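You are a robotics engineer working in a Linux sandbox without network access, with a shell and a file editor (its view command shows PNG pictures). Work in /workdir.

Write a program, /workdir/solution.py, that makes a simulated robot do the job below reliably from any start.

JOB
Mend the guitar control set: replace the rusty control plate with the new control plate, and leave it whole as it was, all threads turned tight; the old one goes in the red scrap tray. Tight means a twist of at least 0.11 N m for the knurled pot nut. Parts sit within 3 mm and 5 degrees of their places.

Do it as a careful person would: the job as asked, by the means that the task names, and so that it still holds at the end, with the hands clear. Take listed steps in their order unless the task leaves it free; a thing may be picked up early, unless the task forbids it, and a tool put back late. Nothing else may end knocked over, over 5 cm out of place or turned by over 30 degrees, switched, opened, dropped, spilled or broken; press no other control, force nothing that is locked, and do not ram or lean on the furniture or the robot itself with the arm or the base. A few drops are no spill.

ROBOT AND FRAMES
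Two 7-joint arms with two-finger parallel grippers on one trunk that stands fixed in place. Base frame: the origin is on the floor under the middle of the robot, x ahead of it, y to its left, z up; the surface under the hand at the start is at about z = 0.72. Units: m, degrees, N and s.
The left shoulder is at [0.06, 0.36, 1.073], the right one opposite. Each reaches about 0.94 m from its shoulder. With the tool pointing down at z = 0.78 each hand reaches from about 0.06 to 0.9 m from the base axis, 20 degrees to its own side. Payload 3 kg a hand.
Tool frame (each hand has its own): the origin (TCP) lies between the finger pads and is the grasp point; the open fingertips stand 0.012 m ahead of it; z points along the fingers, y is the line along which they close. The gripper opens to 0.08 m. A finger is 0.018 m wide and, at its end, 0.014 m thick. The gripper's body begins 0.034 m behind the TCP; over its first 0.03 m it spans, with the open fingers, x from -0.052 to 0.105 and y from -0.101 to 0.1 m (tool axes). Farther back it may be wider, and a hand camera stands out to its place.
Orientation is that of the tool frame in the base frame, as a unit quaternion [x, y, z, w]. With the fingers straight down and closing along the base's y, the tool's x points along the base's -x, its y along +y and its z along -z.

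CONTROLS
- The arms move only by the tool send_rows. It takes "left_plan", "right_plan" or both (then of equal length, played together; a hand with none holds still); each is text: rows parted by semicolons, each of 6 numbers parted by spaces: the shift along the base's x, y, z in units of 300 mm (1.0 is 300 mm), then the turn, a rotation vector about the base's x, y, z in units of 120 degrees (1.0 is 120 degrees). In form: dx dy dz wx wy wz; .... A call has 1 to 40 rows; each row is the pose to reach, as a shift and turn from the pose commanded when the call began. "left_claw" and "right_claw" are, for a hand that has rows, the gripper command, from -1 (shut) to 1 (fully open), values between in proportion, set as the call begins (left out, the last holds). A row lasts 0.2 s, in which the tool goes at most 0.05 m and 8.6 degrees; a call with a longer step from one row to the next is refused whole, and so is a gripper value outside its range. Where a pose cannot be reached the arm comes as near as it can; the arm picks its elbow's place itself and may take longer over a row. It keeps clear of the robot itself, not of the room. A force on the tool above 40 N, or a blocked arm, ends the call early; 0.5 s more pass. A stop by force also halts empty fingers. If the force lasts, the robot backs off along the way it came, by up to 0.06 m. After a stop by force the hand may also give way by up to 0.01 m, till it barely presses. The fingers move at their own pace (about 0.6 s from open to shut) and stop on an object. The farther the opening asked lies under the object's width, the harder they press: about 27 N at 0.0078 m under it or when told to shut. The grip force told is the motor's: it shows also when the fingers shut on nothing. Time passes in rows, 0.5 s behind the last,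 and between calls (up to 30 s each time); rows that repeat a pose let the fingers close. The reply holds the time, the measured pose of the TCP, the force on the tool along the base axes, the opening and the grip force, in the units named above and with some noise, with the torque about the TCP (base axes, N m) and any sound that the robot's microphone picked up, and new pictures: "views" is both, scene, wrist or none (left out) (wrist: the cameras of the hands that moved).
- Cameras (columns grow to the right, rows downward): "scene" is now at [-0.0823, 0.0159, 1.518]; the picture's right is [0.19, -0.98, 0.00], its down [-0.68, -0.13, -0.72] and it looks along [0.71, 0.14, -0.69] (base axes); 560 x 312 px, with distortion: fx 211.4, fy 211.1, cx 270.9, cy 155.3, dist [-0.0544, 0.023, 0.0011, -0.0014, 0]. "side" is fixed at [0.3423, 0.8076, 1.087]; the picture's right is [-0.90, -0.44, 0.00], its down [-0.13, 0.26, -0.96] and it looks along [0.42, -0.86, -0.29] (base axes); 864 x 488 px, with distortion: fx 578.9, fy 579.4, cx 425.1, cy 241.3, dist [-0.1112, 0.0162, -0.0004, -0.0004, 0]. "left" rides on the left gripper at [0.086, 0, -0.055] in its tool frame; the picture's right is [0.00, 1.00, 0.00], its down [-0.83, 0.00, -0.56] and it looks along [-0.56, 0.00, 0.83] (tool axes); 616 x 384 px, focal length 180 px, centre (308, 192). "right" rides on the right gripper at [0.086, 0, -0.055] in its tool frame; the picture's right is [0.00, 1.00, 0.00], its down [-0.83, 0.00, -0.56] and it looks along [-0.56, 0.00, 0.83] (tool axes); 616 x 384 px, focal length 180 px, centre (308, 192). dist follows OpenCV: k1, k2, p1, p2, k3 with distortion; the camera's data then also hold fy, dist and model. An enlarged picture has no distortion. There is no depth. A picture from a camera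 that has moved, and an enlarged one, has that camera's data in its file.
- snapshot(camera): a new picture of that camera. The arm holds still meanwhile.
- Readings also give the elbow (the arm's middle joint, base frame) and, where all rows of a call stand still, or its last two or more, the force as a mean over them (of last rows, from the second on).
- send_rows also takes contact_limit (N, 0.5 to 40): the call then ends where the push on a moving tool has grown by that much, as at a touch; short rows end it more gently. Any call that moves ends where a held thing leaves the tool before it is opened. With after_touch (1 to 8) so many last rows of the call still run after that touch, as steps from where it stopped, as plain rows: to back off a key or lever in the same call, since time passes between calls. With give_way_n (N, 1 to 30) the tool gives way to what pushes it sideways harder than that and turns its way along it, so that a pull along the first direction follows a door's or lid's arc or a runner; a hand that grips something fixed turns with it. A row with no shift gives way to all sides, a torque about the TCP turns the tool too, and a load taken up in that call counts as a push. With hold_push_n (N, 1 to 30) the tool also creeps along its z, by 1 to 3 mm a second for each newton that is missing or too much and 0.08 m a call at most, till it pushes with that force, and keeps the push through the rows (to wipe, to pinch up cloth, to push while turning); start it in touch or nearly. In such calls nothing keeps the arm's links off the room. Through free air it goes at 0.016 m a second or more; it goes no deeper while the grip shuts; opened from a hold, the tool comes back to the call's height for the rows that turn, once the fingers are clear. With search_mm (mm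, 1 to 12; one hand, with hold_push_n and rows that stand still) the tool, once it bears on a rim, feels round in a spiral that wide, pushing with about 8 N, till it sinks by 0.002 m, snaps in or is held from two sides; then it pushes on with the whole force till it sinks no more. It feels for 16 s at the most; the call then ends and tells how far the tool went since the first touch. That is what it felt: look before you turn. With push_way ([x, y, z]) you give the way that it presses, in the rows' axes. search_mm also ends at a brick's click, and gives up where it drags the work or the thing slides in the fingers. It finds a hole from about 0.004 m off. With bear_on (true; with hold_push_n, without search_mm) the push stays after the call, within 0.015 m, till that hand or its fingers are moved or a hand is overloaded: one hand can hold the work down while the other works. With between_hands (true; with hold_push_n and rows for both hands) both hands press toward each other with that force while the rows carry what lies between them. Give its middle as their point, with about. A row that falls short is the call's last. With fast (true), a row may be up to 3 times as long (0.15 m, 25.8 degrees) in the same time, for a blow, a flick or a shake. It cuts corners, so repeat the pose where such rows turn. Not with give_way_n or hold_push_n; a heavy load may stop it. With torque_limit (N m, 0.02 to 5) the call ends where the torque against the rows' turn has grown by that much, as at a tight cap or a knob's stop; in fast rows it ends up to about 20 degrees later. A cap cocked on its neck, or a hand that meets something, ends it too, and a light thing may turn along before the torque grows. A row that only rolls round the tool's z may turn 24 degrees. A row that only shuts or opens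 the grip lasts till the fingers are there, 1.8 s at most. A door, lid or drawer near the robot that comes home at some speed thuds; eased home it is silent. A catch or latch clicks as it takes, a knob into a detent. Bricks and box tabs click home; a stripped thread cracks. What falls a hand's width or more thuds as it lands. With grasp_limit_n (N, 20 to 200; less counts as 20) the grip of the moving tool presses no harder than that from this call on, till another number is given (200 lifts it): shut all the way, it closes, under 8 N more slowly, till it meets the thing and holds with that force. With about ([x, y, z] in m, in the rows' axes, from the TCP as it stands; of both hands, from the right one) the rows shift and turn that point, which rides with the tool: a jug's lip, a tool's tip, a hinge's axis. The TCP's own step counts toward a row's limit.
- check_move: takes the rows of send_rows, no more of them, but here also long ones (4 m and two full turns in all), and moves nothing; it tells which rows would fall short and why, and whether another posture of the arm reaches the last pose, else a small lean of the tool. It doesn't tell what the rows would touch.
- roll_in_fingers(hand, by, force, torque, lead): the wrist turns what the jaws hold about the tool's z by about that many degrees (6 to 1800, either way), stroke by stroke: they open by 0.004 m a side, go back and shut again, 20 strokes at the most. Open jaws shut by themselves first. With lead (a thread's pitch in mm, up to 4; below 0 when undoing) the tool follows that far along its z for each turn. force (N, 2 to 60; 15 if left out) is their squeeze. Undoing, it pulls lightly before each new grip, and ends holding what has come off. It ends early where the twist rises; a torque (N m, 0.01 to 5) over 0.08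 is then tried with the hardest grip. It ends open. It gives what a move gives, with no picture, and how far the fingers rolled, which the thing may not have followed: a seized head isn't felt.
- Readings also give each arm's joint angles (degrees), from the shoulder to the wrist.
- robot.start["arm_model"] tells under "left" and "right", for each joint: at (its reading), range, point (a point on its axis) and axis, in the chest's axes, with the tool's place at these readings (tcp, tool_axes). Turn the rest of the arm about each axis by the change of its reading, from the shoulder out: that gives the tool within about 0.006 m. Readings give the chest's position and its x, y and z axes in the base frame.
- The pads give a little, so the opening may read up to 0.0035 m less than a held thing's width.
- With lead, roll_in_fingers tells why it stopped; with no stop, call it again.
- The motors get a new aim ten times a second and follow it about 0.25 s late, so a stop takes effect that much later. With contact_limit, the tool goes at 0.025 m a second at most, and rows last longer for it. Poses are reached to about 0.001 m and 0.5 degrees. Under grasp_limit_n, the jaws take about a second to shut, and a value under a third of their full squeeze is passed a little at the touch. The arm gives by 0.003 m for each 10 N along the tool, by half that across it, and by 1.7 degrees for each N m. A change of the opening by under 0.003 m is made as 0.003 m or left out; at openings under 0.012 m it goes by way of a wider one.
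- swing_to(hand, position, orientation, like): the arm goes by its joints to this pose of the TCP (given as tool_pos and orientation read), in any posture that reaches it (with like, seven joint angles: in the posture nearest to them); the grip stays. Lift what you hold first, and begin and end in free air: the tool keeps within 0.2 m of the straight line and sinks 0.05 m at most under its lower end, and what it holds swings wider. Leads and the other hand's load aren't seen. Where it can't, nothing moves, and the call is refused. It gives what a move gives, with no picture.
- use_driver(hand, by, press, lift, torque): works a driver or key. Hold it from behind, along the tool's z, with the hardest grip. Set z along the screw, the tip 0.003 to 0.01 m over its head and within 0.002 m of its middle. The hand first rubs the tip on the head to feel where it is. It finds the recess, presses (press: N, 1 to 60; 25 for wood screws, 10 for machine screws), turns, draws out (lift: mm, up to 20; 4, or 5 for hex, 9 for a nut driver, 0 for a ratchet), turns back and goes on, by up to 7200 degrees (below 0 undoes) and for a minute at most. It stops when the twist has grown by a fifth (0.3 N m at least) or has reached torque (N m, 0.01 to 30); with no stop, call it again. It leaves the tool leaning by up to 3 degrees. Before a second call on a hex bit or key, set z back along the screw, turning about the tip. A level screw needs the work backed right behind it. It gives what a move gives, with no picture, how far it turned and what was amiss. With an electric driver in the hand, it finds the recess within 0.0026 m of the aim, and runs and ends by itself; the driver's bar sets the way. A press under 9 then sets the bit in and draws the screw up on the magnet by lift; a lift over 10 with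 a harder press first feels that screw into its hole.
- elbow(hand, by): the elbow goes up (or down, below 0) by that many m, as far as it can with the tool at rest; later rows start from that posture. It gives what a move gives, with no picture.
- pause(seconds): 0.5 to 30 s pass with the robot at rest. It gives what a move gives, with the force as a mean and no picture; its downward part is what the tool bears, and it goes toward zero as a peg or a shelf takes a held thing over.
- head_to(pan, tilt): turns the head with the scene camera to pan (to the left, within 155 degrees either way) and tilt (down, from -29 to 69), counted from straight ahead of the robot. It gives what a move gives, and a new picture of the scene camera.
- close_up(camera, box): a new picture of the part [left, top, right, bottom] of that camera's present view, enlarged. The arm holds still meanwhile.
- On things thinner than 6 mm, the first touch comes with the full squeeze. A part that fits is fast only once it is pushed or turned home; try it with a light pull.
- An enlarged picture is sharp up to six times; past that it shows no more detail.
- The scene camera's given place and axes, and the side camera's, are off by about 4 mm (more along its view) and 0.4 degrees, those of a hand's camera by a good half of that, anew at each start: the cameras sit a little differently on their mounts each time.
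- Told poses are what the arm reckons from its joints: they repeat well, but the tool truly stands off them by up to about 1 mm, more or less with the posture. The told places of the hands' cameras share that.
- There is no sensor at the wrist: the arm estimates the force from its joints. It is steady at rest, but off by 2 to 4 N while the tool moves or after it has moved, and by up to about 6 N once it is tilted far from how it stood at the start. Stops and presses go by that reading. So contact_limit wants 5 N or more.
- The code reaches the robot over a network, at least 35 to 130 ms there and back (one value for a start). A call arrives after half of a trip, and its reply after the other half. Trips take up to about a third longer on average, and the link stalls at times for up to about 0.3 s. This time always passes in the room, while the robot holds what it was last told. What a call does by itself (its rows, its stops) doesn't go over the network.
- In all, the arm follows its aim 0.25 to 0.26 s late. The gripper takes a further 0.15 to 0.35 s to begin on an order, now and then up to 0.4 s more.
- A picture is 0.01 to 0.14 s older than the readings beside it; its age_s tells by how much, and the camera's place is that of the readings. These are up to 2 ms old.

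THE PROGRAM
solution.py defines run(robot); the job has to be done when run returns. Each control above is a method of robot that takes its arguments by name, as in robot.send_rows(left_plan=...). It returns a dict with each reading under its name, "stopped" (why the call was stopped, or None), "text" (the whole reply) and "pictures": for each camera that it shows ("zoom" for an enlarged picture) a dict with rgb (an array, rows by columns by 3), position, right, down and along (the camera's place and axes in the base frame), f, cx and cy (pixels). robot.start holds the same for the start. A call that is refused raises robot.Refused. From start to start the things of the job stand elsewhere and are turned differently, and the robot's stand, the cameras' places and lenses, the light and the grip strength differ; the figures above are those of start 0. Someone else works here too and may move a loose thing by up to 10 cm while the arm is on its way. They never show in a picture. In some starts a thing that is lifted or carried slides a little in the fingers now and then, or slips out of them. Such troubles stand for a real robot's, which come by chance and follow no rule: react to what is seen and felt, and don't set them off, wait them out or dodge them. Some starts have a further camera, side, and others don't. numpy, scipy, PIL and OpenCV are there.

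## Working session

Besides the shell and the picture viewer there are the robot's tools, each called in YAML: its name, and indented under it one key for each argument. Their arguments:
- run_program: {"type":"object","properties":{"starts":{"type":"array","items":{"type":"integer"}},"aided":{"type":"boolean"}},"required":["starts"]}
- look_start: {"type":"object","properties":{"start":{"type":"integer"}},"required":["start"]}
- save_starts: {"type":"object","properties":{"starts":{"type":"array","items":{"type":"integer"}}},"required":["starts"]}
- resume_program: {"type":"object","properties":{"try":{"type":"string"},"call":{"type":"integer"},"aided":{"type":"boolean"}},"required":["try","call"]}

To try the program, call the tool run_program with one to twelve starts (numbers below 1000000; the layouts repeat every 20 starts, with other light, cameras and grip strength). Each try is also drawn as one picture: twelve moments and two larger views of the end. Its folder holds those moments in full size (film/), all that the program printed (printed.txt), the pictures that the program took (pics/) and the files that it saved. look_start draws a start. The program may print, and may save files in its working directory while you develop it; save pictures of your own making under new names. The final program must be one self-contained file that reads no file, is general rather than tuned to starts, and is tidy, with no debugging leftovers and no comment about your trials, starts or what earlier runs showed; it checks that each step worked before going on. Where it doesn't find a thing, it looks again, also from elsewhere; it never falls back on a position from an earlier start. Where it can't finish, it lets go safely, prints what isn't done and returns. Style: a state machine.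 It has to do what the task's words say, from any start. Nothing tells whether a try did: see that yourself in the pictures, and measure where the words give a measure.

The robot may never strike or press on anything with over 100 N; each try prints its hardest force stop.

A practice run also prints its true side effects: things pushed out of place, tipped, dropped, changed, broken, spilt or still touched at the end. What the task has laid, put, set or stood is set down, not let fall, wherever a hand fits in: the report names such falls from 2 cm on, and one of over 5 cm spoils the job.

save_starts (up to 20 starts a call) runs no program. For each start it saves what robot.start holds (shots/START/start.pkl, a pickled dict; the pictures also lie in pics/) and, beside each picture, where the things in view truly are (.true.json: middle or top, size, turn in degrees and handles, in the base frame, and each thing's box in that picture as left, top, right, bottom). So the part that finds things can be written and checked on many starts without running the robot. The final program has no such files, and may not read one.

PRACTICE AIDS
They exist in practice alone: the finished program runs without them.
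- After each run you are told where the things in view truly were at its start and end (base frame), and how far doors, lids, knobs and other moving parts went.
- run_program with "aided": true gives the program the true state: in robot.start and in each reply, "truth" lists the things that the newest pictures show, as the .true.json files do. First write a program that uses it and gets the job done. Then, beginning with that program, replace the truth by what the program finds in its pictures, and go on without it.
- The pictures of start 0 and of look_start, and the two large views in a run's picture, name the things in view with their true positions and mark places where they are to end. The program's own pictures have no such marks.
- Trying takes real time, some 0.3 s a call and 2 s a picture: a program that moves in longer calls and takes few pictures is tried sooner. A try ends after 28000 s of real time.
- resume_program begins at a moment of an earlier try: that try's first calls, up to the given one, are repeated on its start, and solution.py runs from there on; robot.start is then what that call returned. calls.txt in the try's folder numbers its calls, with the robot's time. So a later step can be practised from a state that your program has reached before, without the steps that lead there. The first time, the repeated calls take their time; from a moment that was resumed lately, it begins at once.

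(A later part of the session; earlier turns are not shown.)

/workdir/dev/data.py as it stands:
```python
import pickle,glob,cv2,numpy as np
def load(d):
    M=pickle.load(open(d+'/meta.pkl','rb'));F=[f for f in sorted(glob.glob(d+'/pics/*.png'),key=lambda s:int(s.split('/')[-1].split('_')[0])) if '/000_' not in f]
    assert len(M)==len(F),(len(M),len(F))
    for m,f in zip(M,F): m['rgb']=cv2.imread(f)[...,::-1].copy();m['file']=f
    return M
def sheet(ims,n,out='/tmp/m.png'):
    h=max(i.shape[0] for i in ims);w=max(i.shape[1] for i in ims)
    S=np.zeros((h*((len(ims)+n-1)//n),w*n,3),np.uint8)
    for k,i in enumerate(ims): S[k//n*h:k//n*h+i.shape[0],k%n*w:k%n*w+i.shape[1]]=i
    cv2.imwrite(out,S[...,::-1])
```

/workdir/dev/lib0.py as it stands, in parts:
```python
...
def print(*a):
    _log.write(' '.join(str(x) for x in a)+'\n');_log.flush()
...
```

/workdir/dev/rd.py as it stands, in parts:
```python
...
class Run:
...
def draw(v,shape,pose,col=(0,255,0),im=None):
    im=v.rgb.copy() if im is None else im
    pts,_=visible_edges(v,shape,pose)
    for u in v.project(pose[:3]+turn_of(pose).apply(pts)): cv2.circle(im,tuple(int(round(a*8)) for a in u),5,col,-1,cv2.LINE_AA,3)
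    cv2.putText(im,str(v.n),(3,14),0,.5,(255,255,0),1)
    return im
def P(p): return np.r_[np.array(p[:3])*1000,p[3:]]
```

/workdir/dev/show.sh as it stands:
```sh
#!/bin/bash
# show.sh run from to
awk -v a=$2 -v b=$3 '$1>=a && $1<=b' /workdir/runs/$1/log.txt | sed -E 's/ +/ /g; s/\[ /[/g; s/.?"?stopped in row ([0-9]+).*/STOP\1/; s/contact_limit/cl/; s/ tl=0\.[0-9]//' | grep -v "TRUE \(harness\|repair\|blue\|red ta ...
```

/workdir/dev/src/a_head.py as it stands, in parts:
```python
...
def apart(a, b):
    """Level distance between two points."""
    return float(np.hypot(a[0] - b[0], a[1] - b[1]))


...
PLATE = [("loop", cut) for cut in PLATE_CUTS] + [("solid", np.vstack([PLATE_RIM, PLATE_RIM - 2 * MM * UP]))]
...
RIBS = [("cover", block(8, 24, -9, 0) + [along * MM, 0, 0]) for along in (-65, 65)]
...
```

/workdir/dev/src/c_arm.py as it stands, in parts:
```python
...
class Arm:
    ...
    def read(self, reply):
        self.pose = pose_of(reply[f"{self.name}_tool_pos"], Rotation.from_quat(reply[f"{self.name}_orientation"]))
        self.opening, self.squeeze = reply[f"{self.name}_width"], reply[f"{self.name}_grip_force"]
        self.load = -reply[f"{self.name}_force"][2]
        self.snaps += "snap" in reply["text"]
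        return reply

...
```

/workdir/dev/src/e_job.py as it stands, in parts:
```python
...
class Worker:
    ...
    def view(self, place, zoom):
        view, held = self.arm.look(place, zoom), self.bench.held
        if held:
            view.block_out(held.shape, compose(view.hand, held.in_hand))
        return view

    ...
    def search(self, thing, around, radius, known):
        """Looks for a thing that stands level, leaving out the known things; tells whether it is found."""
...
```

```bash
cd /workdir/dev; ./show.sh 033_start107 556 600 150 | grep -v "TRUE \(scrap\|red\|rusty\|knurl\)" | grep -v "^ *[0-9]* [0-9.]* l [0-9]* " ; echo; ./show.sh 033_start106 519 560 150 | grep -v "TRUE \(scrap\|red\|rusty\|knurl\)" | grep -v "^ *[0-9]* [0-9.]* l [0-9]* .*o=" | head -40; cat v1.py; sed -n 1,60p rd.py
```

```text
 558 1136.7 fit PLATE [558] q=0.81 [691.8 259.8 737. 0.7 -0.2 -89.9] d [0.1 -1.1 0. 0. 0. 0.2] 
 560 1140.9 == fit_plate new plate
 561 1140.9 TRUE new control plate [0.691, 0.262, 0.774] -90.0 1
 561 1140.9 fit PLATE [561] q=0.85 [691.5 261.3 772.8 0.4 -0.3 -89.7] d [0.5 1.7 0.9 -0.1 -0.1 0.2] 
 564 1145.2 TRUE new control plate [0.664, 0.07, 0.822] -91.0 0
 564 1145.2 fit HOLDER [564] q=0.56 [734.7 68.7 729. 0. 0. -90.8] d [0.5 -0.4 0. 0. 0. -0.3] 
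 564 1145.2 !! SETBACK fit_plate the holder is not where it was
 564 1145.2 == recover new plate
 565 1146.1 == find holder
 565 1146.1 - search holder 
 567 1149.5 TRUE new control plate [0.69, 0.07, 0.9] -1.0 1
 567 1149.5 cand [567] ['0.43 [731.7 69.1 729. 90. ]', '0.27 [691.7 69.1 729. 90. ]', '0.23 [616.7 134.1 729. 95. ]']
 569 1153.3 TRUE new control plate [0.726, 0.093, 0.899] -70.0 1
 569 1153.3 cand [569] ['0.27 [601.7 91.6 729. -90. ]', '0.25 [884.2 71.6 729. -90. ]', '0.23 [604.2 126.6 729. 90. ]']
 571 1158.7 TRUE new control plate [0.721, 0.049, 0.899] 59.0 0
 571 1158.7 cand [571] ['0.26 [884.2 46.6 729. -95. ]', '0.25 [879.2 11.6 729. -95. ]', '0.25 [601.7 66.6 729. 90. ]']
 571 1158.7 - search holder 
 573 1162.3 TRUE new control plate [0.69, 0.07, 0.899] 0.0 1
 573 1162.3 cand [573] ['0.44 [734.2 69.1 729. -90. ]', '0.34 [744.2 -40.9 729. 0. ]', '0.29 [744.2 -80.9 729. 0. ]']
 575 1166.2 TRUE new control plate [0.726, 0.093, 0.899] -71.0 1
 575 1166.2 cand [575] ['0.32 [601.7 91.6 729. -90. ]', '0.30 [604.2 56.6 729. -90. ]', '0.28 [601.7 126.6 729. 90. ]']
 577 1171.5 TRUE new control plate [0.722, 0.049, 0.9] 59.0 1
 577 1171.5 cand [577] ['0.31 [601.7 66.6 729. 90. ]', '0.29 [601.7 109.1 729. -90. ]', '0.28 [601.7 31.6 729. 90. ]']
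 577 1171.5 !! SETBACK find the holder is not to be seen
 577 1171.5 == recover holder
 578 1173.4 == find holder
 578 1173.4 - search holder 
 580 1176.0 TRUE new control plate [0.69, 0.069, 0.974] 0.0 1
 580 1176.0 cand [580] ['0.41 [976.7 -113.4 729. 80. ]', '0.33 [976.7 -148.4 729. -80. ]', '0.30 [994.2 -180.9 729. -90. ]']
 582 1180.8 TRUE new control plate [0.727, 0.091, 0.973] -70.0 1
 582 1180.8 cand [582] ['0.37 [879.2 161.6 729. 85. ]', '0.34 [874.2 126.6 729. 85. ]', '0.33 [884.2 196.6 729. 90. ]']
 584 1187.3 TRUE new control plate [0.723, 0.051, 0.974] 59.0 1
 584 1187.3 cand [584] ['0.50 [966.7 -143.4 729. 80. ]', '0.46 [976.7 -88.4 729. -100. ]', '0.33 [1016.7 56.6 729. -125. ]']
 584 1187.3 - search holder 
 586 1191.8 TRUE new control plate [0.692, 0.07, 0.974] -1.0 1
 586 1191.8 cand [586] ['0.48 [746.7 -145.9 729. 0. ]', '0.44 [734.2 -48.4 729. 0. ]', '0.41 [974.2 -113.4 729. 80. ]']
 588 1196.7 TRUE new control plate [0.686, -0.101, 0.843] -1.0 1
 590 1200.1 TRUE new control plate [0.688, -0.1, 0.844] -91.0 1
 590 1200.1 fit HOLDER [588, 590] q=0.37 [746.2 -144.6 729. 0. 0. -0.3] d [-0.5 1.2 0. 0. 0. -0.3] 
 592 1203.7 TRUE new control plate [0.725, -0.044, 0.843] 0.0 1
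 594 1207.1 TRUE new control plate [0.727, -0.041, 0.843] -90.0 1
 594 1207.1 fit HOLDER [592, 594] q=0.34 [736. -48. 720. 0. 0. -0.2] d [1.8 0.4 -9. 0. 0. -0.2] 
 596 1209.9 TRUE new control plate [0.727, 0.09, 0.973] -71.0 1
 596 1209.9 cand [596] ['0.37 [876.7 151.6 729. 85. ]', '0.35 [881.7 186.6 729. 85. ]', '0.35 [601.7 116.6 729. 90. ]']
 598 1216.4 TRUE new control plate [0.723, 0.051, 0.974] 59.0 1
 598 1216.4 cand [598] ['0.51 [966.7 -143.4 729. 80. ]', '0.47 [976.7 -88.4 729. -100. ]', '0.37 [749.2 -88.4 729. 0. ]']
 598 1216.4 !! SETBACK find the holder is not to be seen
 598 1216.4 == recover holder
 599 1219.2 == find holder
 599 1219.2 - search holder 

 519 1039.4 l 3 [-0.5 0.3 0. 0.2 0. 0.2] -> [598.3 91.5 733.3] h=-92.9 w=42.8 g=0.0 F=[-1.4, -0.8, 0.0] Mz=0.1 
 520 1040.7 l 3 [0.3 -0. 0.4 -0.3 0. -0.3] -> [598.3 91.7 733.3] h=-92.9 w=42.8 g=0.2 F=[-1.5, -0.8, -0.1] Mz=0.07 
 521 1040.7 fit PLATE [521] q=0.87 [599.3 95.8 720.2 1.7 -0.6 -93.3] d [0.4 0.4 0. 0. 0. -0.2] 
 523 1045.0 l 9 [0. 0. 35. 0. 0. 0.] {'cl': 20} -> [598.2 91.9 768.5] h=-93.2 w=31.7 g=21.5 F=[-1.0, -1.5, -1.9] Mz=-0.11 
 523 1045.0 == fit_plate new plate
 524 1045.0 TRUE new control plate [0.598, 0.086, 0.756] -94.0 0
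 524 1045.0 fit PLATE [524] q=0.66 [598.3 92.5 754.7 0.9 -2.2 -94.1] d [-0.8 -3.5 -0.9 -0.7 -1.6 -0.8] 
 525 1046.8 l 5 [0. 0. 57.5 -0. 0. -0. ] -> [598.3 91.9 825.9] h=-93.2 w=31.7 g=22.0 F=[-0.5, -1.9, -1.4] Mz=-0.01 
 526 1048.7 l 6 [65.3 -74.9 8.9 2.3 0.8 3.7] -> [663.6 16.7 834.8] h=-89.5 tl=1.8 w=31.7 g=21.3 F=[-1.8, -1.7, -0.6] Mz=0.02 
 527 1048.7 TRUE new control plate [0.663, 0.012, 0.822] -90.0 2
 527 1048.7 fit HOLDER [527] q=0.56 [734. 19.3 729. 0. 0. -90.3] d [0.5 0.6 0. 0. 0. 0.1] 
 527 1048.7 !! SETBACK fit_plate the holder is not where it was
 527 1048.7 == recover new plate
 528 1049.7 l 1 [0. 0. 0. 0. 0. 0.] -> [663.6 16.7 834.9] h=-89.5 tl=1.8 w=31.7 g=21.5 F=[-1.6, -1.4, -0.5] Mz=0.04 
 528 1049.7 == find holder
 528 1049.7 - search holder 
 529 1053.1 l 14 [29.8 2.3 69.1 -0.5 -1.9 89.1] -> [694.2 19. 904.1] h=-0.6 w=31.7 g=21.6 F=[0.3, -1.4, 0.0] Mz=0.07 
 530 1053.1 TRUE new control plate [0.7, 0.019, 0.892] -1.0 1
 530 1053.1 cand [530] ['0.48 [733.4 18.7 729. -90. ]', '0.30 [698.4 18.7 729. -90. ]', '0.23 [618.4 -56.3 729. 90. ]']
 531 1057.0 l 11 [32.5 18.5 -0.1 -0.4 0.1 -69.8] -> [726.4 37.3 904.2] h=-69.8 w=31.7 g=21.9 F=[-0.3, -0.3, -1.4] Mz=0.01 
 532 1057.0 TRUE new control plate [0.728, 0.032, 0.892] -70.0 1
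 532 1057.0 cand [532] ['0.29 [835.9 16.2 729. 85. ]', '0.26 [603.4 31.2 729. -90. ]', '0.25 [878.4 96.2 729. -95. ]']
 533 1062.6 l 19 [-3.1 -35.9 -0.2 0.3 0. 129.4] -> [723.6 1.2 904.2] h=59.2 w=31.7 g=22.3 F=[-1.9, -0.4, -0.7] Mz=0.07 
 534 1062.6 TRUE new control plate [0.727, 0.007, 0.892] 59.0 1
 534 1062.6 cand [534] ['0.33 [833.4 -11.3 729. 85. ]', '0.29 [830.9 -46.3 729. 85. ]', '0.27 [733.4 18.7 729. -90. ]']
 534 1062.6 - search holder 
 535 1066.3 l 10 [-30.2 17.8 -0.2 -0. -0.1 -59.6] -> [693.2 19.4 903.6] h=-0.1 w=31.7 g=21.4 F=[-1.4, -1.4, -0.4] Mz=0.05 
 536 1066.3 TRUE new control plate [0.699, 0.02, 0.892] -1.0 1
 536 1066.3 cand [536] ['0.49 [733.4 18.7 729. -90. ]', '0.31 [730.9 -91.3 729. 0. ]', '0.30 [698.4 18.7 729. -90. ]']
 537 1070.1 l 11 [33.5 18.1 0.4 0.2 0.1 -70.3] -> [727. 37.1 903.7] h=-70.8 w=31.7 g=22.0 F=[-0.6, -1.3, -0.7] Mz=0.05 
 538 1070.1 TRUE new control plate [0.729, 0.032, 0.891] -71.0 1
 538 1070.1 cand [538] ['0.31 [600.9 41.2 729. -90. ]', '0.29 [835.9 16.2 729. 85. ]', '0.29 [600.9 6.2 729. -90. ]']
 539 1075.6 l 19 [-3.7 -35.7 0.3 -0.1 -0.2 130.4] -> [722.5 2. 903.9] h=59.4 w=31.7 g=22.2 F=[-1.0, -1.0, -0.2] Mz=0.05 
 540 1075.6 TRUE new control plate [0.725, 0.007, 0.892] 59.0 1
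 540 1075.6 cand [540] ['0.32 [833.4 -11.3 729. 85. ]', '0.30 [603.4 41.2 729. 90. ]', '0.29 [830.9 -51.3 729. 85. ]']
 540 1075.6 !! SETBACK find the holder is not to be seen
 540 1075.6 == recover holder
 541 1077.5 l 1 [0. 0. 0. 0. 0. 0.] -> [722.6 2. 903.9] h=59.4 w=31.7 g=21.8 F=[-0.9, -1.0, -0.2] Mz=0.05 
 541 1077.5 == find holder
 541 1077.5 - search holder 
from rd import *
exec(open('/workdir/dev/src/c_arm.py').read()+open('/workdir/dev/src/d_bench.py').read())
def redo(run,n):
    R=Run(run);f=[f for f in R.fits if f['views']==[n]][0];b=Bench()
    for p,x in zip(b.parts,f['fitted']): p.status=Status.FAST if x else Status.LOOSE
    shape=b.holder.shape if f['name']=='HOLDER' else globals()[f['name']]
    v=R.view(n)
    if f['held'] and f['name']=='HOLDER':
        p=[p for p in b.parts if p.name==f['held'][0]][0];v.block_out(p.shape,compose(v.hand,f['held'][1]))
    return draw(v,shape,f['pose'])
if __name__=='__main__':
    a=sys.argv[1:];sheet([redo(a[i],int(a[i+1])) for i in range(0,len(a),2)],2)
import pickle,glob,json,os,sys
exec(open('/workdir/dev/src/a_head.py').read()+open('/workdir/dev/src/b_vision.py').read())
from data import sheet
np.set_printoptions(precision=2,suppress=True,linewidth=200)
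def rundir(r): return f'/workdir/runs/{r}'
class Run:
    def __init__(s,r):
        s.d=rundir(r);D=pickle.load(open(s.d+'/meta.pkl','rb'));s.meta={m['n']:m for m in D['meta'] if 'hand' in m};s.files=dict(zip([m['n'] for m in D['meta']],[f for f in sorted(glob.glob(s.d+'/pics/*.png'),key=lambda f:int(f.split('/')[-1].split('_')[0])) if '/000_' not in f]));s.fits=D['fits'];s.snap=D['snap']
    def file(s,n): return s.files[n]
    def view(s,n,mount=None):
        m=s.meta[n];rgb=cv2.imread(s.file(n))[...,::-1]
        v=View(dict(rgb=rgb,f=m['f'],cx=m['cx'],cy=m['cy']),m['hand'],m['opening'],m['mount'] if mount is None else mount);v.rgb=rgb.copy();v.n=n;return v
def draw(v,shape,pose,col=(0,255,0),im=None):
    im=v.rgb.copy() if im is None else im
    pts,_=visible_edges(v,shape,pose)
    for u in v.project(pose[:3]+turn_of(pose).apply(pts)): cv2.circle(im,tuple(int(round(a*8)) for a in u),5,col,-1,cv2.LINE_AA,3)
    cv2.putText(im,str(v.n),(3,14),0,.5,(255,255,0),1)
    return im
def P(p): return np.r_[np.array(p[:3])*1000,p[3:]]
```

```bash
cd /workdir/dev; python3 v1.py 033_start107 564 033_start106 527 033_start106 709 033_start106 879; python3 - <<'EOF'
from rd import *
import glob
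qs=[]
for d in sorted(glob.glob('/workdir/runs/02[6-9]*')+glob.glob('/workdir/runs/03*')):
    try: R=Run(d.split('/')[-1])
    except Exception as e: continue
    for f in R.fits:
        if f['name']=='HOLDER' and len(f['views'])==1: qs.append((f['q'], bool(f['held'] and 'plate' in f['held'][0]), d.split('/')[-1], f['views'][0], f['state']))
for h in (False,True):
    q=sorted(x for x in qs if x[1]==h); print(h,len(q),np.percentile([x[0] for x in q],[0,1,5,25,50,75])); print([(round(x[0],2),x[2],x[3],x[4]) for x in q[:14]])
EOF
```

```text
False 553 [0.07 0.5  0.62 0.79 0.87 0.93]
[(0.07, '028_start9', 150, 'pull_knob'), (0.1, '028_start9', 109, 'pull_knob'), (0.45, '032_start104', 208, 'pick_up'), (0.48, '027_start14', 6, 'survey'), (0.5, '031_start10', 6, 'survey'), (0.5, '030_start10', 6, 'survey'), (0.5, '027_start15', 6, 'survey'), (0.51, '030_start2', 6, 'survey'), (0.51, '031_start2', 6, 'survey'), (0.51, '033_start107', 6, 'survey'), (0.53, '027_start17', 6, 'survey'), (0.53, '028_start2', 6, 'survey'), (0.53, '027_start14', 230, 'pick_up'), (0.54, '032_start101', 6, 'survey')]
True 38 [0.22 0.25 0.5  0.69 0.76 0.96]
[(0.22, '033_start106', 879, 'fit_plate'), (0.32, '033_start106', 709, 'fit_plate'), (0.53, '033_start106', 903, 'fit_plate'), (0.56, '033_start106', 527, 'fit_plate'), (0.56, '033_start107', 564, 'fit_plate'), (0.62, '032_start104', 582, 'fit_plate'), (0.64, '032_start105', 349, 'fit_plate'), (0.69, '033_start109', 248, 'fit_plate'), (0.69, '032_start100', 466, 'fit_plate'), (0.69, '033_start108', 311, 'fit_plate'), (0.69, '032_start105', 448, 'fit_plate'), (0.7, '033_start111', 349, 'fit_plate'), (0.7, '032_start102', 358, 'fit_plate'), (0.71, '032_start101', 502, 'fit_plate')]
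```

View /tmp/m.png

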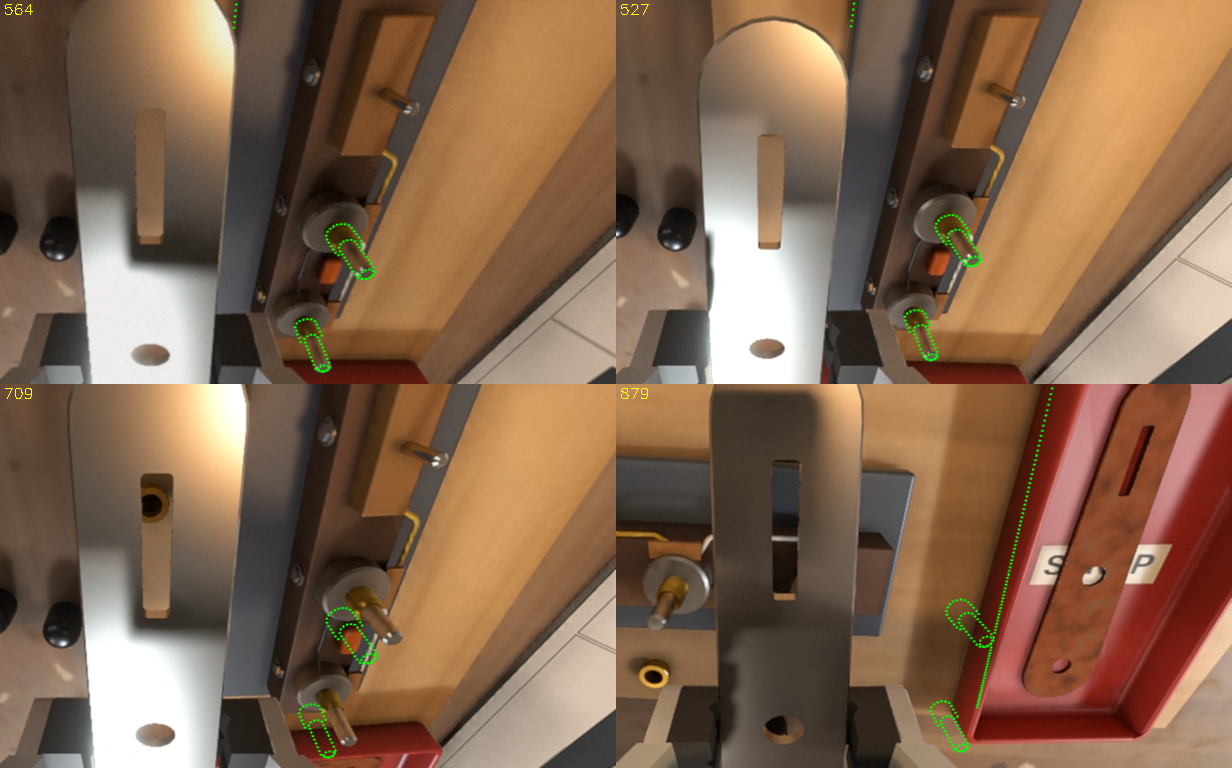

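```bash
cd /workdir/dev; f(){ ./show.sh $1 $2 $3 150 | grep -v "TRUE \(scrap\|red\|knurl\)" | grep -v " [lr] 3 \[-\?0\.[0-9]* -\?[01]\." | cut -d' ' -f2,4-; echo; }; f 033_start110 329 343;  f 033_start111 254 268; f 033_start107 345 356; f 033_start109 303 327
```

```text
329 fit PLATE [325, 327, 329] q=0.94 [599.8 147.3 729.1 -0.7 0.3 -97.8] d [0.1 0.1 0.2 -3. 0.1 -0.1] 
329 == pick_up new plate
330 l 1 [0. 0. 0. 0. 0. 0.] o=43 -> [584. 129.4 903.9] h=59.3 w=42.6 g=0.1 F=[-1.7, 0.0, 0.8] Mz=0.04 
331 l 22 [19.1 41.7 -77.9 -0. -0.2 -157.2] -> [603.4 170.8 826.4] h=-97.9 w=42.6 g=0.1 F=[-2.0, -1.6, 0.2] Mz=0.0 
332 l 4 [-0.3 0.3 -39.6 0.5 -0.1 0. ] {'cl': 12} -> [602.5 171.3 786.8] h=-97.9 w=42.6 g=0.1 F=[-1.3, -1.3, 1.7] Mz=0.09 
333 fit PLATE [333] q=0.92 [599.7 146.1 729.1 -0.7 0.3 -97.7] d [-0.1 -1.2 0. 0. 0. 0.1] 
336 l 11 [-0.8 -0.3 -42.7 -0.1 -0.2 -0.2] {'cl': 9} -> [603.3 170.3 749.5] h=-97.7 w=42.6 g=0.0 F=[-2.0, 1.7, 1.2] Mz=0.09 STOP10
336 !! SETBACK pick_up the left hand was stopped on its way
336 == recover new plate
337 l 1 [0. 0. 0. 0. 0. 0.] -> [603.3 170.3 749.6] h=-97.7 w=42.6 g=0.1 F=[-1.8, 1.7, 0.8] Mz=0.1 
338 l 16 [0. 0. 76.4 0. 0. 0. ] -> [602.8 170.3 826.4] h=-97.7 w=42.6 g=0.0 F=[-1.1, 0.9, 0.7] Mz=-0.05 
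338 == pick_up new plate
339 l 1 [0. 0. 0. 0. 0. 0.] o=43 -> [602.9 170.4 826.1] h=-97.7 w=42.6 g=0.0 F=[-1.2, 0.4, 0.6] Mz=-0.06 
340 l 4 [0. -0.5 -39.3 -0.2 0.3 0. ] {'cl': 12} -> [602.9 170. 786.4] h=-97.7 w=42.6 g=0.0 F=[1.4, 1.0, 2.3] Mz=0.03 
341 fit PLATE [341] q=0.94 [599.5 146.6 729.1 -0.7 0.3 -97.8] d [-0.2 0.4 0. 0. 0. -0.1] 
342 l 11 [-0.1 0.3 -42.6 -0.2 0.3 -0.1] {'cl': 9} -> [603.5 170.5 749.5] h=-97.7 w=42.6 g=0.1 F=[-2.7, 0.4, 0.1] Mz=-0.01 STOP10
342 !! SETBACK pick_up the left hand was stopped on its way
342 == recover new plate
343 l 1 [0. 0. 0. 0. 0. 0.] -> [603.6 170.3 749.5] h=-97.7 w=42.6 g=0.2 F=[-1.8, 0.0, -0.8] Mz=-0.02 

254 fit PLATE [250, 252, 254] q=0.93 [722.8 -145.1 729.1 -1.4 0.2 -178.3] d [-0.2 0.2 1. 0.3 0.3 0. ] 
254 == pick_up rusty plate
255 r 1 [0. 0. 0. 0. 0. 0.] o=43 -> [710.7 -128.2 903.8] h=-60.9 w=42.9 g=0.1 F=[0.1, 0.6, 1.1] Mz=0.0 
256 r 23 [24.4 -11. -52.7 -0.1 0.2 164.4] -> [735.2 -138.8 851.3] h=103.6 w=42.9 g=0.0 F=[0.0, 0.6, 1.8] Mz=-0.04 
257 r 12 [11.6 -5.6 -25.3 -0.2 -0.1 78. ] -> [746.8 -144.7 825.5] h=181.8 w=42.9 g=0.0 F=[-0.4, 0.2, 1.5] Mz=0.09 
258 r 4 [-0. 0.3 -38.8 0.1 -0. -0.1] {'cl': 12} -> [746.5 -143.8 786.9] h=181.7 w=42.9 g=0.0 F=[1.6, -1.1, 0.6] Mz=0.01 
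259 fit PLATE [259] q=0.93 [722.5 -145.1 729.1 -1.4 0.2 -178.1] d [-0.3 -0. 0. 0. 0. 0.2] 
261 r 11 [-0.2 0.4 -43.2 0.1 -0. 0.2] {'cl': 9} -> [746.8 -144.3 763.5] h=181.7 w=42.9 g=0.0 F=[-0.9, -2.8, 2.8] Mz=-0.08 STOP7
261 !! SETBACK pick_up the right hand was stopped on its way
261 == recover rusty plate
262 r 1 [0. 0. 0. 0. 0. 0.] -> [746.8 -144.1 763.6] h=181.7 w=42.9 g=0.0 F=[-1.1, -3.2, 3.5] Mz=-0.07 
263 r 13 [0. 0. 62.4 0. 0. 0. ] -> [746.5 -144.2 826. ] h=181.7 w=42.9 g=0.0 F=[0.5, -0.2, 0.6] Mz=-0.03 
263 == pick_up rusty plate
264 r 1 [0. 0. 0. 0. 0. 0.] o=43 -> [746.5 -144.2 825.9] h=181.7 w=42.9 g=0.2 F=[0.5, -0.2, 0.7] Mz=-0.03 
265 r 4 [-0.1 -0.1 -39.2 -0.5 -0.1 0.2] {'cl': 12} -> [746.3 -144.4 786.5] h=182.1 w=42.9 g=0.0 F=[0.1, -0.6, 0.6] Mz=-0.05 
266 fit PLATE [266] q=0.86 [722.4 -145.1 729.1 -1.4 0.2 -177.9] d [-0.1 0. 0. 0. 0. 0.1] 
267 r 11 [0.1 0.2 -42.8 -0.1 0.2 -0. ] {'cl': 9} -> [746.3 -144. 763.2] h=181.9 w=42.9 g=0.1 F=[-0.2, 1.3, 1.5] Mz=-0.04 STOP7
267 !! SETBACK pick_up the right hand was stopped on its way
267 == recover rusty plate
268 r 1 [0. 0. 0. 0. 0. 0.] -> [746.5 -144.2 763.3] h=181.9 w=42.9 g=0.1 F=[-0.4, 1.3, 1.6] Mz=-0.03 

345 l 19 [-3.9 -36.3 0.2 0. -0.3 129.9] -> [589.6 198.8 904. ] h=59.5 w=10.0 g=0.1 F=[-4.4, -1.2, 0.9] Mz=0.0 
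346 fit PLATE [342, 344, 346] q=0.88 [600. 216.4 720.3 -1. -0.3 -89.3] d [0.5 0.3 -0.1 -2.4 -0.2 -0.3] 
346 == pick_up new plate
347 l 1 [0. 0. 0. 0. 0. 0.] o=43 -> [589.7 198.8 904. ] h=59.5 w=43.0 g=0.1 F=[-4.5, -1.2, 1.0] Mz=0.0 
348 l 21 [10.3 13.7 -78. 0. -0.5 -148.7] -> [600.1 212.3 826.2] h=-89.2 w=43.0 g=0.1 F=[-4.5, 0.3, 0.3] Mz=-0.12 
349 l 4 [-0.1 0.2 -48.3 0.3 -0.1 -0.1] {'cl': 12} -> [599.5 212.4 778. ] h=-89.6 w=43.0 g=0.1 F=[-3.7, 1.8, 2.1] Mz=-0.19 
350 fit PLATE [350] q=0.91 [599.8 216.4 720.3 -1. -0.3 -89.2] d [-0.2 -0.1 0. 0. 0. 0. ] 
351 l 11 [0.3 -0. -43.1 -0.1 0.2 0.4] {'cl': 9} -> [600.2 212.6 735.1] h=-89.2 w=43.0 g=0.1 F=[-4.0, 0.2, 1.3] Mz=-0.03 
352 l 15 [0. 0. -15. 0. 0. 0.] {'cl': 5} -> [599.8 212.7 733.2] h=-89.2 w=43.0 g=0.2 F=[-3.7, -0.4, 1.5] Mz=0.07 STOP5
353 l 1 [0. 0. 0.8 0. 0. 0. ] -> [599.9 212.6 734.2] h=-89.2 w=43.0 g=0.0 F=[-4.1, -0.5, 0.7] Mz=0.1 
354 fit PLATE [354] q=0.87 [599.5 216.6 720.3 -1. -0.3 -89.3] d [-0.3 0.3 0. 0. 0. -0.1] 
355 l 1 [0. 0. 0. 0. 0. 0.] o=0 {'grasp_limit_n': 200} -> [599.8 212.7 734.1] h=-89.2 w=32.0 g=33.3 F=[-4.1, -0.2, 0.8] Mz=0.08 
356 l 9 [0. 0. 35. 0. 0. 0.] {'cl': 20} -> [599.8 212.8 735.7] h=-89.2 w=0.0 g=26.4 F=[-3.3, -0.5, -0.3] Mz=-0.09 [STOP2
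356 !! SETBACK pick_up the new plate is not in the fingers
356 == recover new plate

303 l 1 [0. 0. 0. 0. 0. 0.] o=43 -> [410.8 23.7 903.6] h=49.5 w=42.8 g=0.0 F=[-1.8, 1.6, 0.5] Mz=-0.09 
304 l 18 [-0.9 10.1 -77.6 -0.5 -2.6 -121.6] -> [409.9 33.7 826.4] h=-72.0 tl=2.2 w=42.8 g=0.1 F=[-0.8, 0.3, 0.5] Mz=-0.02 
305 l 4 [-0. 0.1 -45.4 -0.1 0.1 -0.1] {'cl': 12} -> [409.7 34.1 780.7] h=-72.0 tl=2.2 w=42.8 g=0.1 F=[-0.6, -0.9, 2.1] Mz=0.12 
306 fit PLATE [306] q=0.91 [408.5 36.9 723.2 1.7 -2.3 -72.3] d [-0.2 -0.4 0. 0. 0. -0.2] 
309 l 11 [0.1 -0.1 -42.8 0.1 -0.2 0. ] {'cl': 9} -> [409.7 33.7 738.1] h=-72.3 tl=2.4 w=42.8 g=0.0 F=[-1.8, 1.3, 1.8] Mz=0.12 
310 l 15 [0. 0. -15. 0. 0. 0.] {'cl': 5} -> [409.6 33.7 738.1] h=-72.3 tl=2.4 w=43.1 g=0.2 F=[-2.1, 1.5, 2.5] Mz=0.07 STOP4
311 l 1 [0. 0. 0.8 0. 0. 0. ] -> [410.2 33.7 739.2] h=-72.3 tl=2.4 w=42.8 g=0.1 F=[-1.9, 1.1, 0.1] Mz=0.04 
314 fit PLATE [314] q=0.82 [408.6 36.7 723.2 1.7 -2.3 -72.3] d [0. -0.2 0. 0. 0. 0. ] 
315 l 1 [0. 0. 0. 0. 0. 0.] o=0 {'grasp_limit_n': 200} -> [410. 33.7 738.9] h=-72.4 tl=2.2 w=0.0 g=20.8 F=[-1.9, -0.1, 0.7] Mz=0.0 
315 !! SETBACK pick_up the new plate is not in the fingers
315 == recover new plate
316 l 1 [0. 0. 0. 0. 0. 0.] -> [410.1 33.7 738.9] h=-72.4 tl=2.2 w=0.0 g=20.4 F=[-1.9, 0.2, 0.8] Mz=0.0 
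317 l 18 [0. 0. 87.1 0. 0. 0. ] -> [409.9 34.3 826.1] h=-72.3 tl=2.2 w=0.0 g=20.5 F=[-0.2, 1.1, 0.3] Mz=-0.1 
317 == pick_up new plate
318 l 1 [0. 0. 0. 0. 0. 0.] o=43 -> [409.9 34.1 826.2] h=-72.3 tl=2.2 w=42.5 g=0.0 F=[-0.3, 1.0, 0.0] Mz=-0.1 
319 l 4 [-0.2 -0.9 -45.2 0. -0.3 0.1] {'cl': 12} -> [409.5 33.1 780.4] h=-72.3 tl=2.2 w=42.5 g=0.1 F=[-1.6, -1.6, 0.7] Mz=0.14 
320 fit PLATE [320] q=0.95 [408.4 37.1 723.2 1.7 -2.3 -72.2] d [-0.2 0.4 0. 0. 0. 0. ] 
321 l 11 [0. 0.5 -42.4 0. -0.3 0.1] {'cl': 9} -> [409.9 33.5 738.5] h=-72.3 tl=2.3 w=42.5 g=0.1 F=[-0.9, 0.2, 1.5] Mz=0.08 
322 l 15 [0. 0. -15. 0. 0. 0.] {'cl': 5} -> [409.8 33.6 737.9] h=-72.3 tl=2.3 w=42.5 g=0.0 F=[-0.5, -0.8, 0.4] Mz=0.03 STOP3
323 l 1 [0. 0. 0.8 0. 0. 0. ] -> [410.2 33.4 738.9] h=-72.3 tl=2.3 w=42.5 g=0.2 F=[-1.0, -0.5, 0.1] Mz=0.0 
326 fit PLATE [326] q=0.77 [408.4 36.8 723.2 1.7 -2.3 -72.2] d [0. -0.3 0. 0. 0. 0. ] 
327 l 1 [0. 0. 0. 0. 0. 0.] o=0 {'grasp_limit_n': 200} -> [409.9 33.2 738.7] h=-72.3 tl=2.2 w=0.0 g=20.5 F=[-1.6, -0.2, 0.4] Mz=0.04 
327 !! SETBACK pick_up the new plate is not in the fingers
327 == recover new plate
```

```bash
cd /workdir/dev; cat > picks.py <<'EOF'
import re,glob,sys
rows=[]
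for f in sorted(glob.glob('/workdir/runs/03[0-9]*/log.txt')):
    L=open(f).read().split('\n')
    for i,l in enumerate(L):
        if '== pick_up' in l and 'plate' in l:
            blk=[]
            for m in L[i+1:i+40]:
                if ' == ' in m: break
                blk.append(m)
            def z(m): return float(re.search(r'-> \[\s*(\S+)\s+(\S+)\s+(\S+?)\s*\]',m).group(3))
            fe=[m for m in blk if ' 15 [' in m and '-15.' in m]; cl=[m for m in blk if 'grasp_limit' in m]; ft=[m for m in blk if 'fit PLATE' in m]
            if not(fe and cl and ft): continue
            p=[float(x) for x in re.search(r'q=\S+ \[(.*?)\]',ft[-1]).group(1).split()]
            if abs(p[2]-738)<2.5 or 'stopped' not in fe[0]: continue
            nxt=' '.join(L[i+1+len(blk):i+len(blk)+16]); bad=any('SETBACK' in m for m in blk); late='SETBACK' in nxt and 'DROP' not in nxt
            w=re.search(r'w=(\S+) g=(\S+)',cl[0])
            rows.append((round(z(cl[0])-z(fe[0]),1),round(z(cl[0])-12.5-p[2],1),p[2],p[3],w.group(1),w.group(2),'FAIL' if bad else 'late' if late else 'ok',f.split('/')[-2][2:],l.split()[0],'DROP' if any('DROP' in m for m in blk) else ''))
for r in sorted(rows): print(*r)
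EOF
python3 picks.py
```

```text
0.1 -2.9 732.6 6.5 0.0 20.2 FAIL 1_start2 226 
0.1 -1.9 730.6 1.7 32.6 26.6 late 1_start4 243 
0.1 0.8 719.2 1.0 32.8 30.8 ok 2_start101 350 
0.4 -3.6 734.9 -23.0 2.4 25.6 FAIL 0_start2 218 
0.5 -0.2 729.6 -0.7 32.6 23.0 ok 2_start102 231 
0.5 0.2 720.4 -2.4 32.7 22.9 ok 2_start104 445 
0.5 0.8 720.0 0.3 32.4 31.6 late 2_start101 430 
0.6 0.4 720.1 1.6 32.5 26.7 ok 3_start109 377 
0.6 0.4 720.2 1.7 31.7 21.6 late 3_start106 510 
0.6 6.2 728.9 0.7 4.0 21.9 FAIL 3_start106 564 
0.7 -5.3 726.0 -4.6 32.8 34.5 late 1_start10 267 
0.7 -4.1 725.0 -1.6 30.5 32.7 late 1_start7 263 
0.7 1.4 719.9 -0.0 31.6 32.3 ok 3_start107 413 
0.7 1.6 719.6 0.0 31.5 33.6 ok 3_start107 322 
0.7 1.6 729.5 -1.2 29.9 22.5 FAIL 2_start104 363 
0.7 1.6 729.5 -1.0 32.8 21.9 ok 3_start106 414 
0.8 0.2 720.2 1.0 32.8 24.2 ok 2_start100 371 
0.8 1.2 719.6 2.4 32.8 31.5 ok 2_start101 485 
0.8 1.2 728.4 0.7 29.5 22.3 late 3_start106 618 
0.8 3.0 723.2 1.7 0.0 20.5 FAIL 3_start109 317 
0.8 3.2 723.2 1.7 0.0 20.8 FAIL 3_start109 302 
0.9 -7.0 728.8 1.4 33.8 22.0 ok 3_start106 299 
0.9 -6.2 727.1 -6.7 36.1 35.9 late 1_start13 254 
0.9 -5.6 727.5 -1.9 32.8 21.7 ok 3_start106 337 
0.9 -4.7 725.6 -1.0 36.0 34.9 late 1_start10 217 
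0.9 -0.1 720.7 2.4 32.4 40.6 ok 2_start105 434 
0.9 -0.1 720.8 -1.9 32.7 23.3 ok 2_start104 484 
0.9 0.5 720.4 -0.4 32.8 30.7 ok 2_start101 375 
0.9 1.3 720.3 -1.0 32.0 33.3 FAIL 3_start107 346 
1.0 0.1 720.7 -1.4 32.7 22.9 ok 2_start104 566 
1.0 0.7 720.1 -2.2 32.6 27.1 ok 1_start4 281 
1.0 0.9 732.8 -4.6 32.7 22.8 ok 2_start104 301 
1.0 1.2 732.6 5.0 32.8 24.1 ok 2_start100 279 
1.0 2.2 719.5 0.1 31.8 33.2 FAIL 3_start107 392 
1.1 -4.9 726.7 -2.9 32.8 22.0 ok 3_start106 260 
1.1 0.5 720.2 -1.5 30.8 23.0 late 2_start100 422 
1.1 2.2 729.1 -0.7 31.6 25.3 ok 3_start110 344 
1.2 -5.7 726.4 -1.0 32.7 36.2 ok 1_start13 306 
1.2 -0.3 720.9 -2.7 32.8 24.0 ok 2_start100 396 
1.2 1.3 720.4 0.1 29.6 33.5 late 3_start107 521 
1.2 3.2 723.4 -0.1 0.0 20.8 FAIL 3_start109 340 
1.3 1.1 720.0 -1.5 32.8 31.1 FAIL 2_start101 462 
1.6 -5.6 727.0 5.0 31.3 22.1 ok 3_start106 674 
2.7 3.8 719.5 2.5 0.0 25.7 FAIL 3_start107 365 
4.2 -4.6 728.6 0.5 31.8 22.2 ok 3_start111 296 
11.0 7.8 733.7 13.3 9.9 36.1 FAIL 1_start13 361 
```

```bash
cd /workdir/dev; python3 - <<'EOF'
from v1 import *
R=Run('033_start110');S=R.snap[338];rack=np.array(S['fix'][1]);print(P(rack))
ims=[]
for n in (325,327,329,341):
    v=R.view(n);ims.append(draw(v,[('solid',x) for _,x in RIBS],rack))
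sheet(ims,2)
EOF
```

```text
[644.78 215.59 737.77  -0.92  -0.34 -90.  ]
```

View /tmp/m.png

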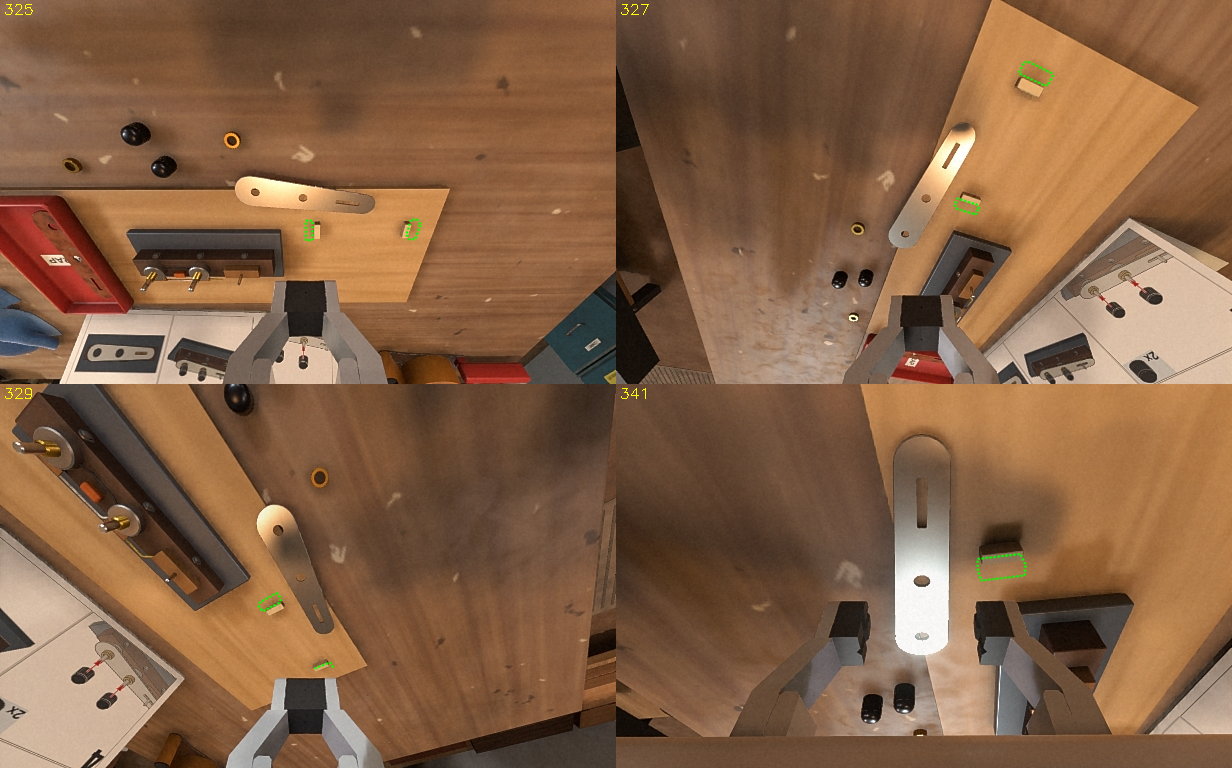

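```bash
cd /workdir/dev; grep -h "SETBACK.*not where" ../runs/0*/log.txt | sed -E 's/^.*SETBACK //' | sort | uniq -c | sort -rn; python3 - <<'EOF'
from rd import *
import glob,collections
Q=collections.defaultdict(list)
for d in sorted(glob.glob('/workdir/runs/02[3-9]*')+glob.glob('/workdir/runs/03*')):
    try: D=pickle.load(open(d+'/meta.pkl','rb'))
    except Exception as e: continue
    M={m['n']:m for m in D['meta']}
    for f in D['fits']:
        m=M.get(f['views'][0])
        if m is None or 'mount' not in m or not np.any(m['mount']): continue
        nm={'HOLDER':'harness holder','TRAY':'red scrap tray'}.get(f['name'])
        if not nm or len(f['views'])>2: continue
        tr=[t for t in m.get('truth') or [] if t['name']==nm]
        if not tr: continue
        e=apart(tr[0]['centre'],f['pose'])
        Q[f['name'],len(f['views']),bool(f['held'] and 'plate' in f['held'][0]),e<0.006].append((round(f['q'],2),round(e*1000),d.split('/')[-1][1:],f['views'][0]))
for k,v in sorted(Q.items()):
    v.sort(reverse=not k[3]); print(k,len(v),np.median([x[0] for x in v]),v[:5])
EOF
```

```text
     21 pick_up the rusty plate is not where it was
      8 pick_up the new plate is not where it was
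      7 pick_up the outer nut is not where it was
      5 fit_plate the holder is not where it was
      3 pick_up the middle nut is not where it was
      2 pull_knob the holder is not where it was
      2 park the new plate is not where it was
      1 drag_plate the new plate is not where it was
('HOLDER', 1, False, False) 2 0.085 [(0.1, 44, '28_start9', 109), (0.07, 80, '28_start9', 150)]
('HOLDER', 1, False, True) 466 0.88 [(0.65, 0, '27_start17', 401), (0.65, 1, '27_start14', 386), (0.66, 0, '28_start11', 496), (0.66, 1, '26_start1', 290), (0.66, 1, '28_start11', 433)]
('HOLDER', 1, True, False) 2 0.27 [(0.32, 9, '33_start106', 709), (0.22, 113, '33_start106', 879)]
('HOLDER', 1, True, True) 36 0.765 [(0.53, 1, '33_start106', 903), (0.56, 0, '33_start106', 527), (0.56, 1, '33_start107', 564), (0.62, 2, '32_start104', 582), (0.64, 1, '32_start105', 349)]
('HOLDER', 2, False, True) 38 0.37 [(0.26, 5, '28_start9', 167), (0.3, 1, '28_start9', 290), (0.3, 1, '28_start9', 327), (0.3, 1, '28_start9', 346), (0.32, 1, '28_start9', 161)]
('HOLDER', 2, True, False) 38 0.345 [(0.47, 113, '33_start106', 823), (0.46, 218, '33_start106', 786), (0.46, 113, '33_start106', 790), (0.45, 158, '33_start107', 712), (0.45, 113, '33_start106', 728)]
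('HOLDER', 2, True, True) 1 0.78 [(0.78, 1, '33_start106', 898)]
('TRAY', 1, False, True) 6 0.8200000000000001 [(0.68, 0, '33_start108', 225), (0.75, 1, '33_start110', 275), (0.81, 3, '33_start107', 239), (0.83, 1, '33_start106', 358), (0.86, 3, '33_start111', 318)]
('TRAY', 1, True, False) 4 0.86 [(0.92, 6, '27_start18', 207), (0.9, 7, '26_start6', 213), (0.82, 7, '27_start8', 208), (0.73, 7, '27_start3', 197)]
('TRAY', 1, True, True) 33 0.77 [(0.49, 4, '28_start0', 249), (0.54, 1, '30_start7', 237), (0.55, 2, '33_start110', 207), (0.62, 0, '33_start107', 229), (0.63, 2, '28_start4', 235)]
('TRAY', 2, False, True) 51 0.71 [(0.53, 1, '33_start107', 21), (0.55, 1, '30_start0', 21), (0.58, 1, '26_start0', 21), (0.58, 1, '31_start0', 21), (0.58, 3, '28_start19', 21)]
```

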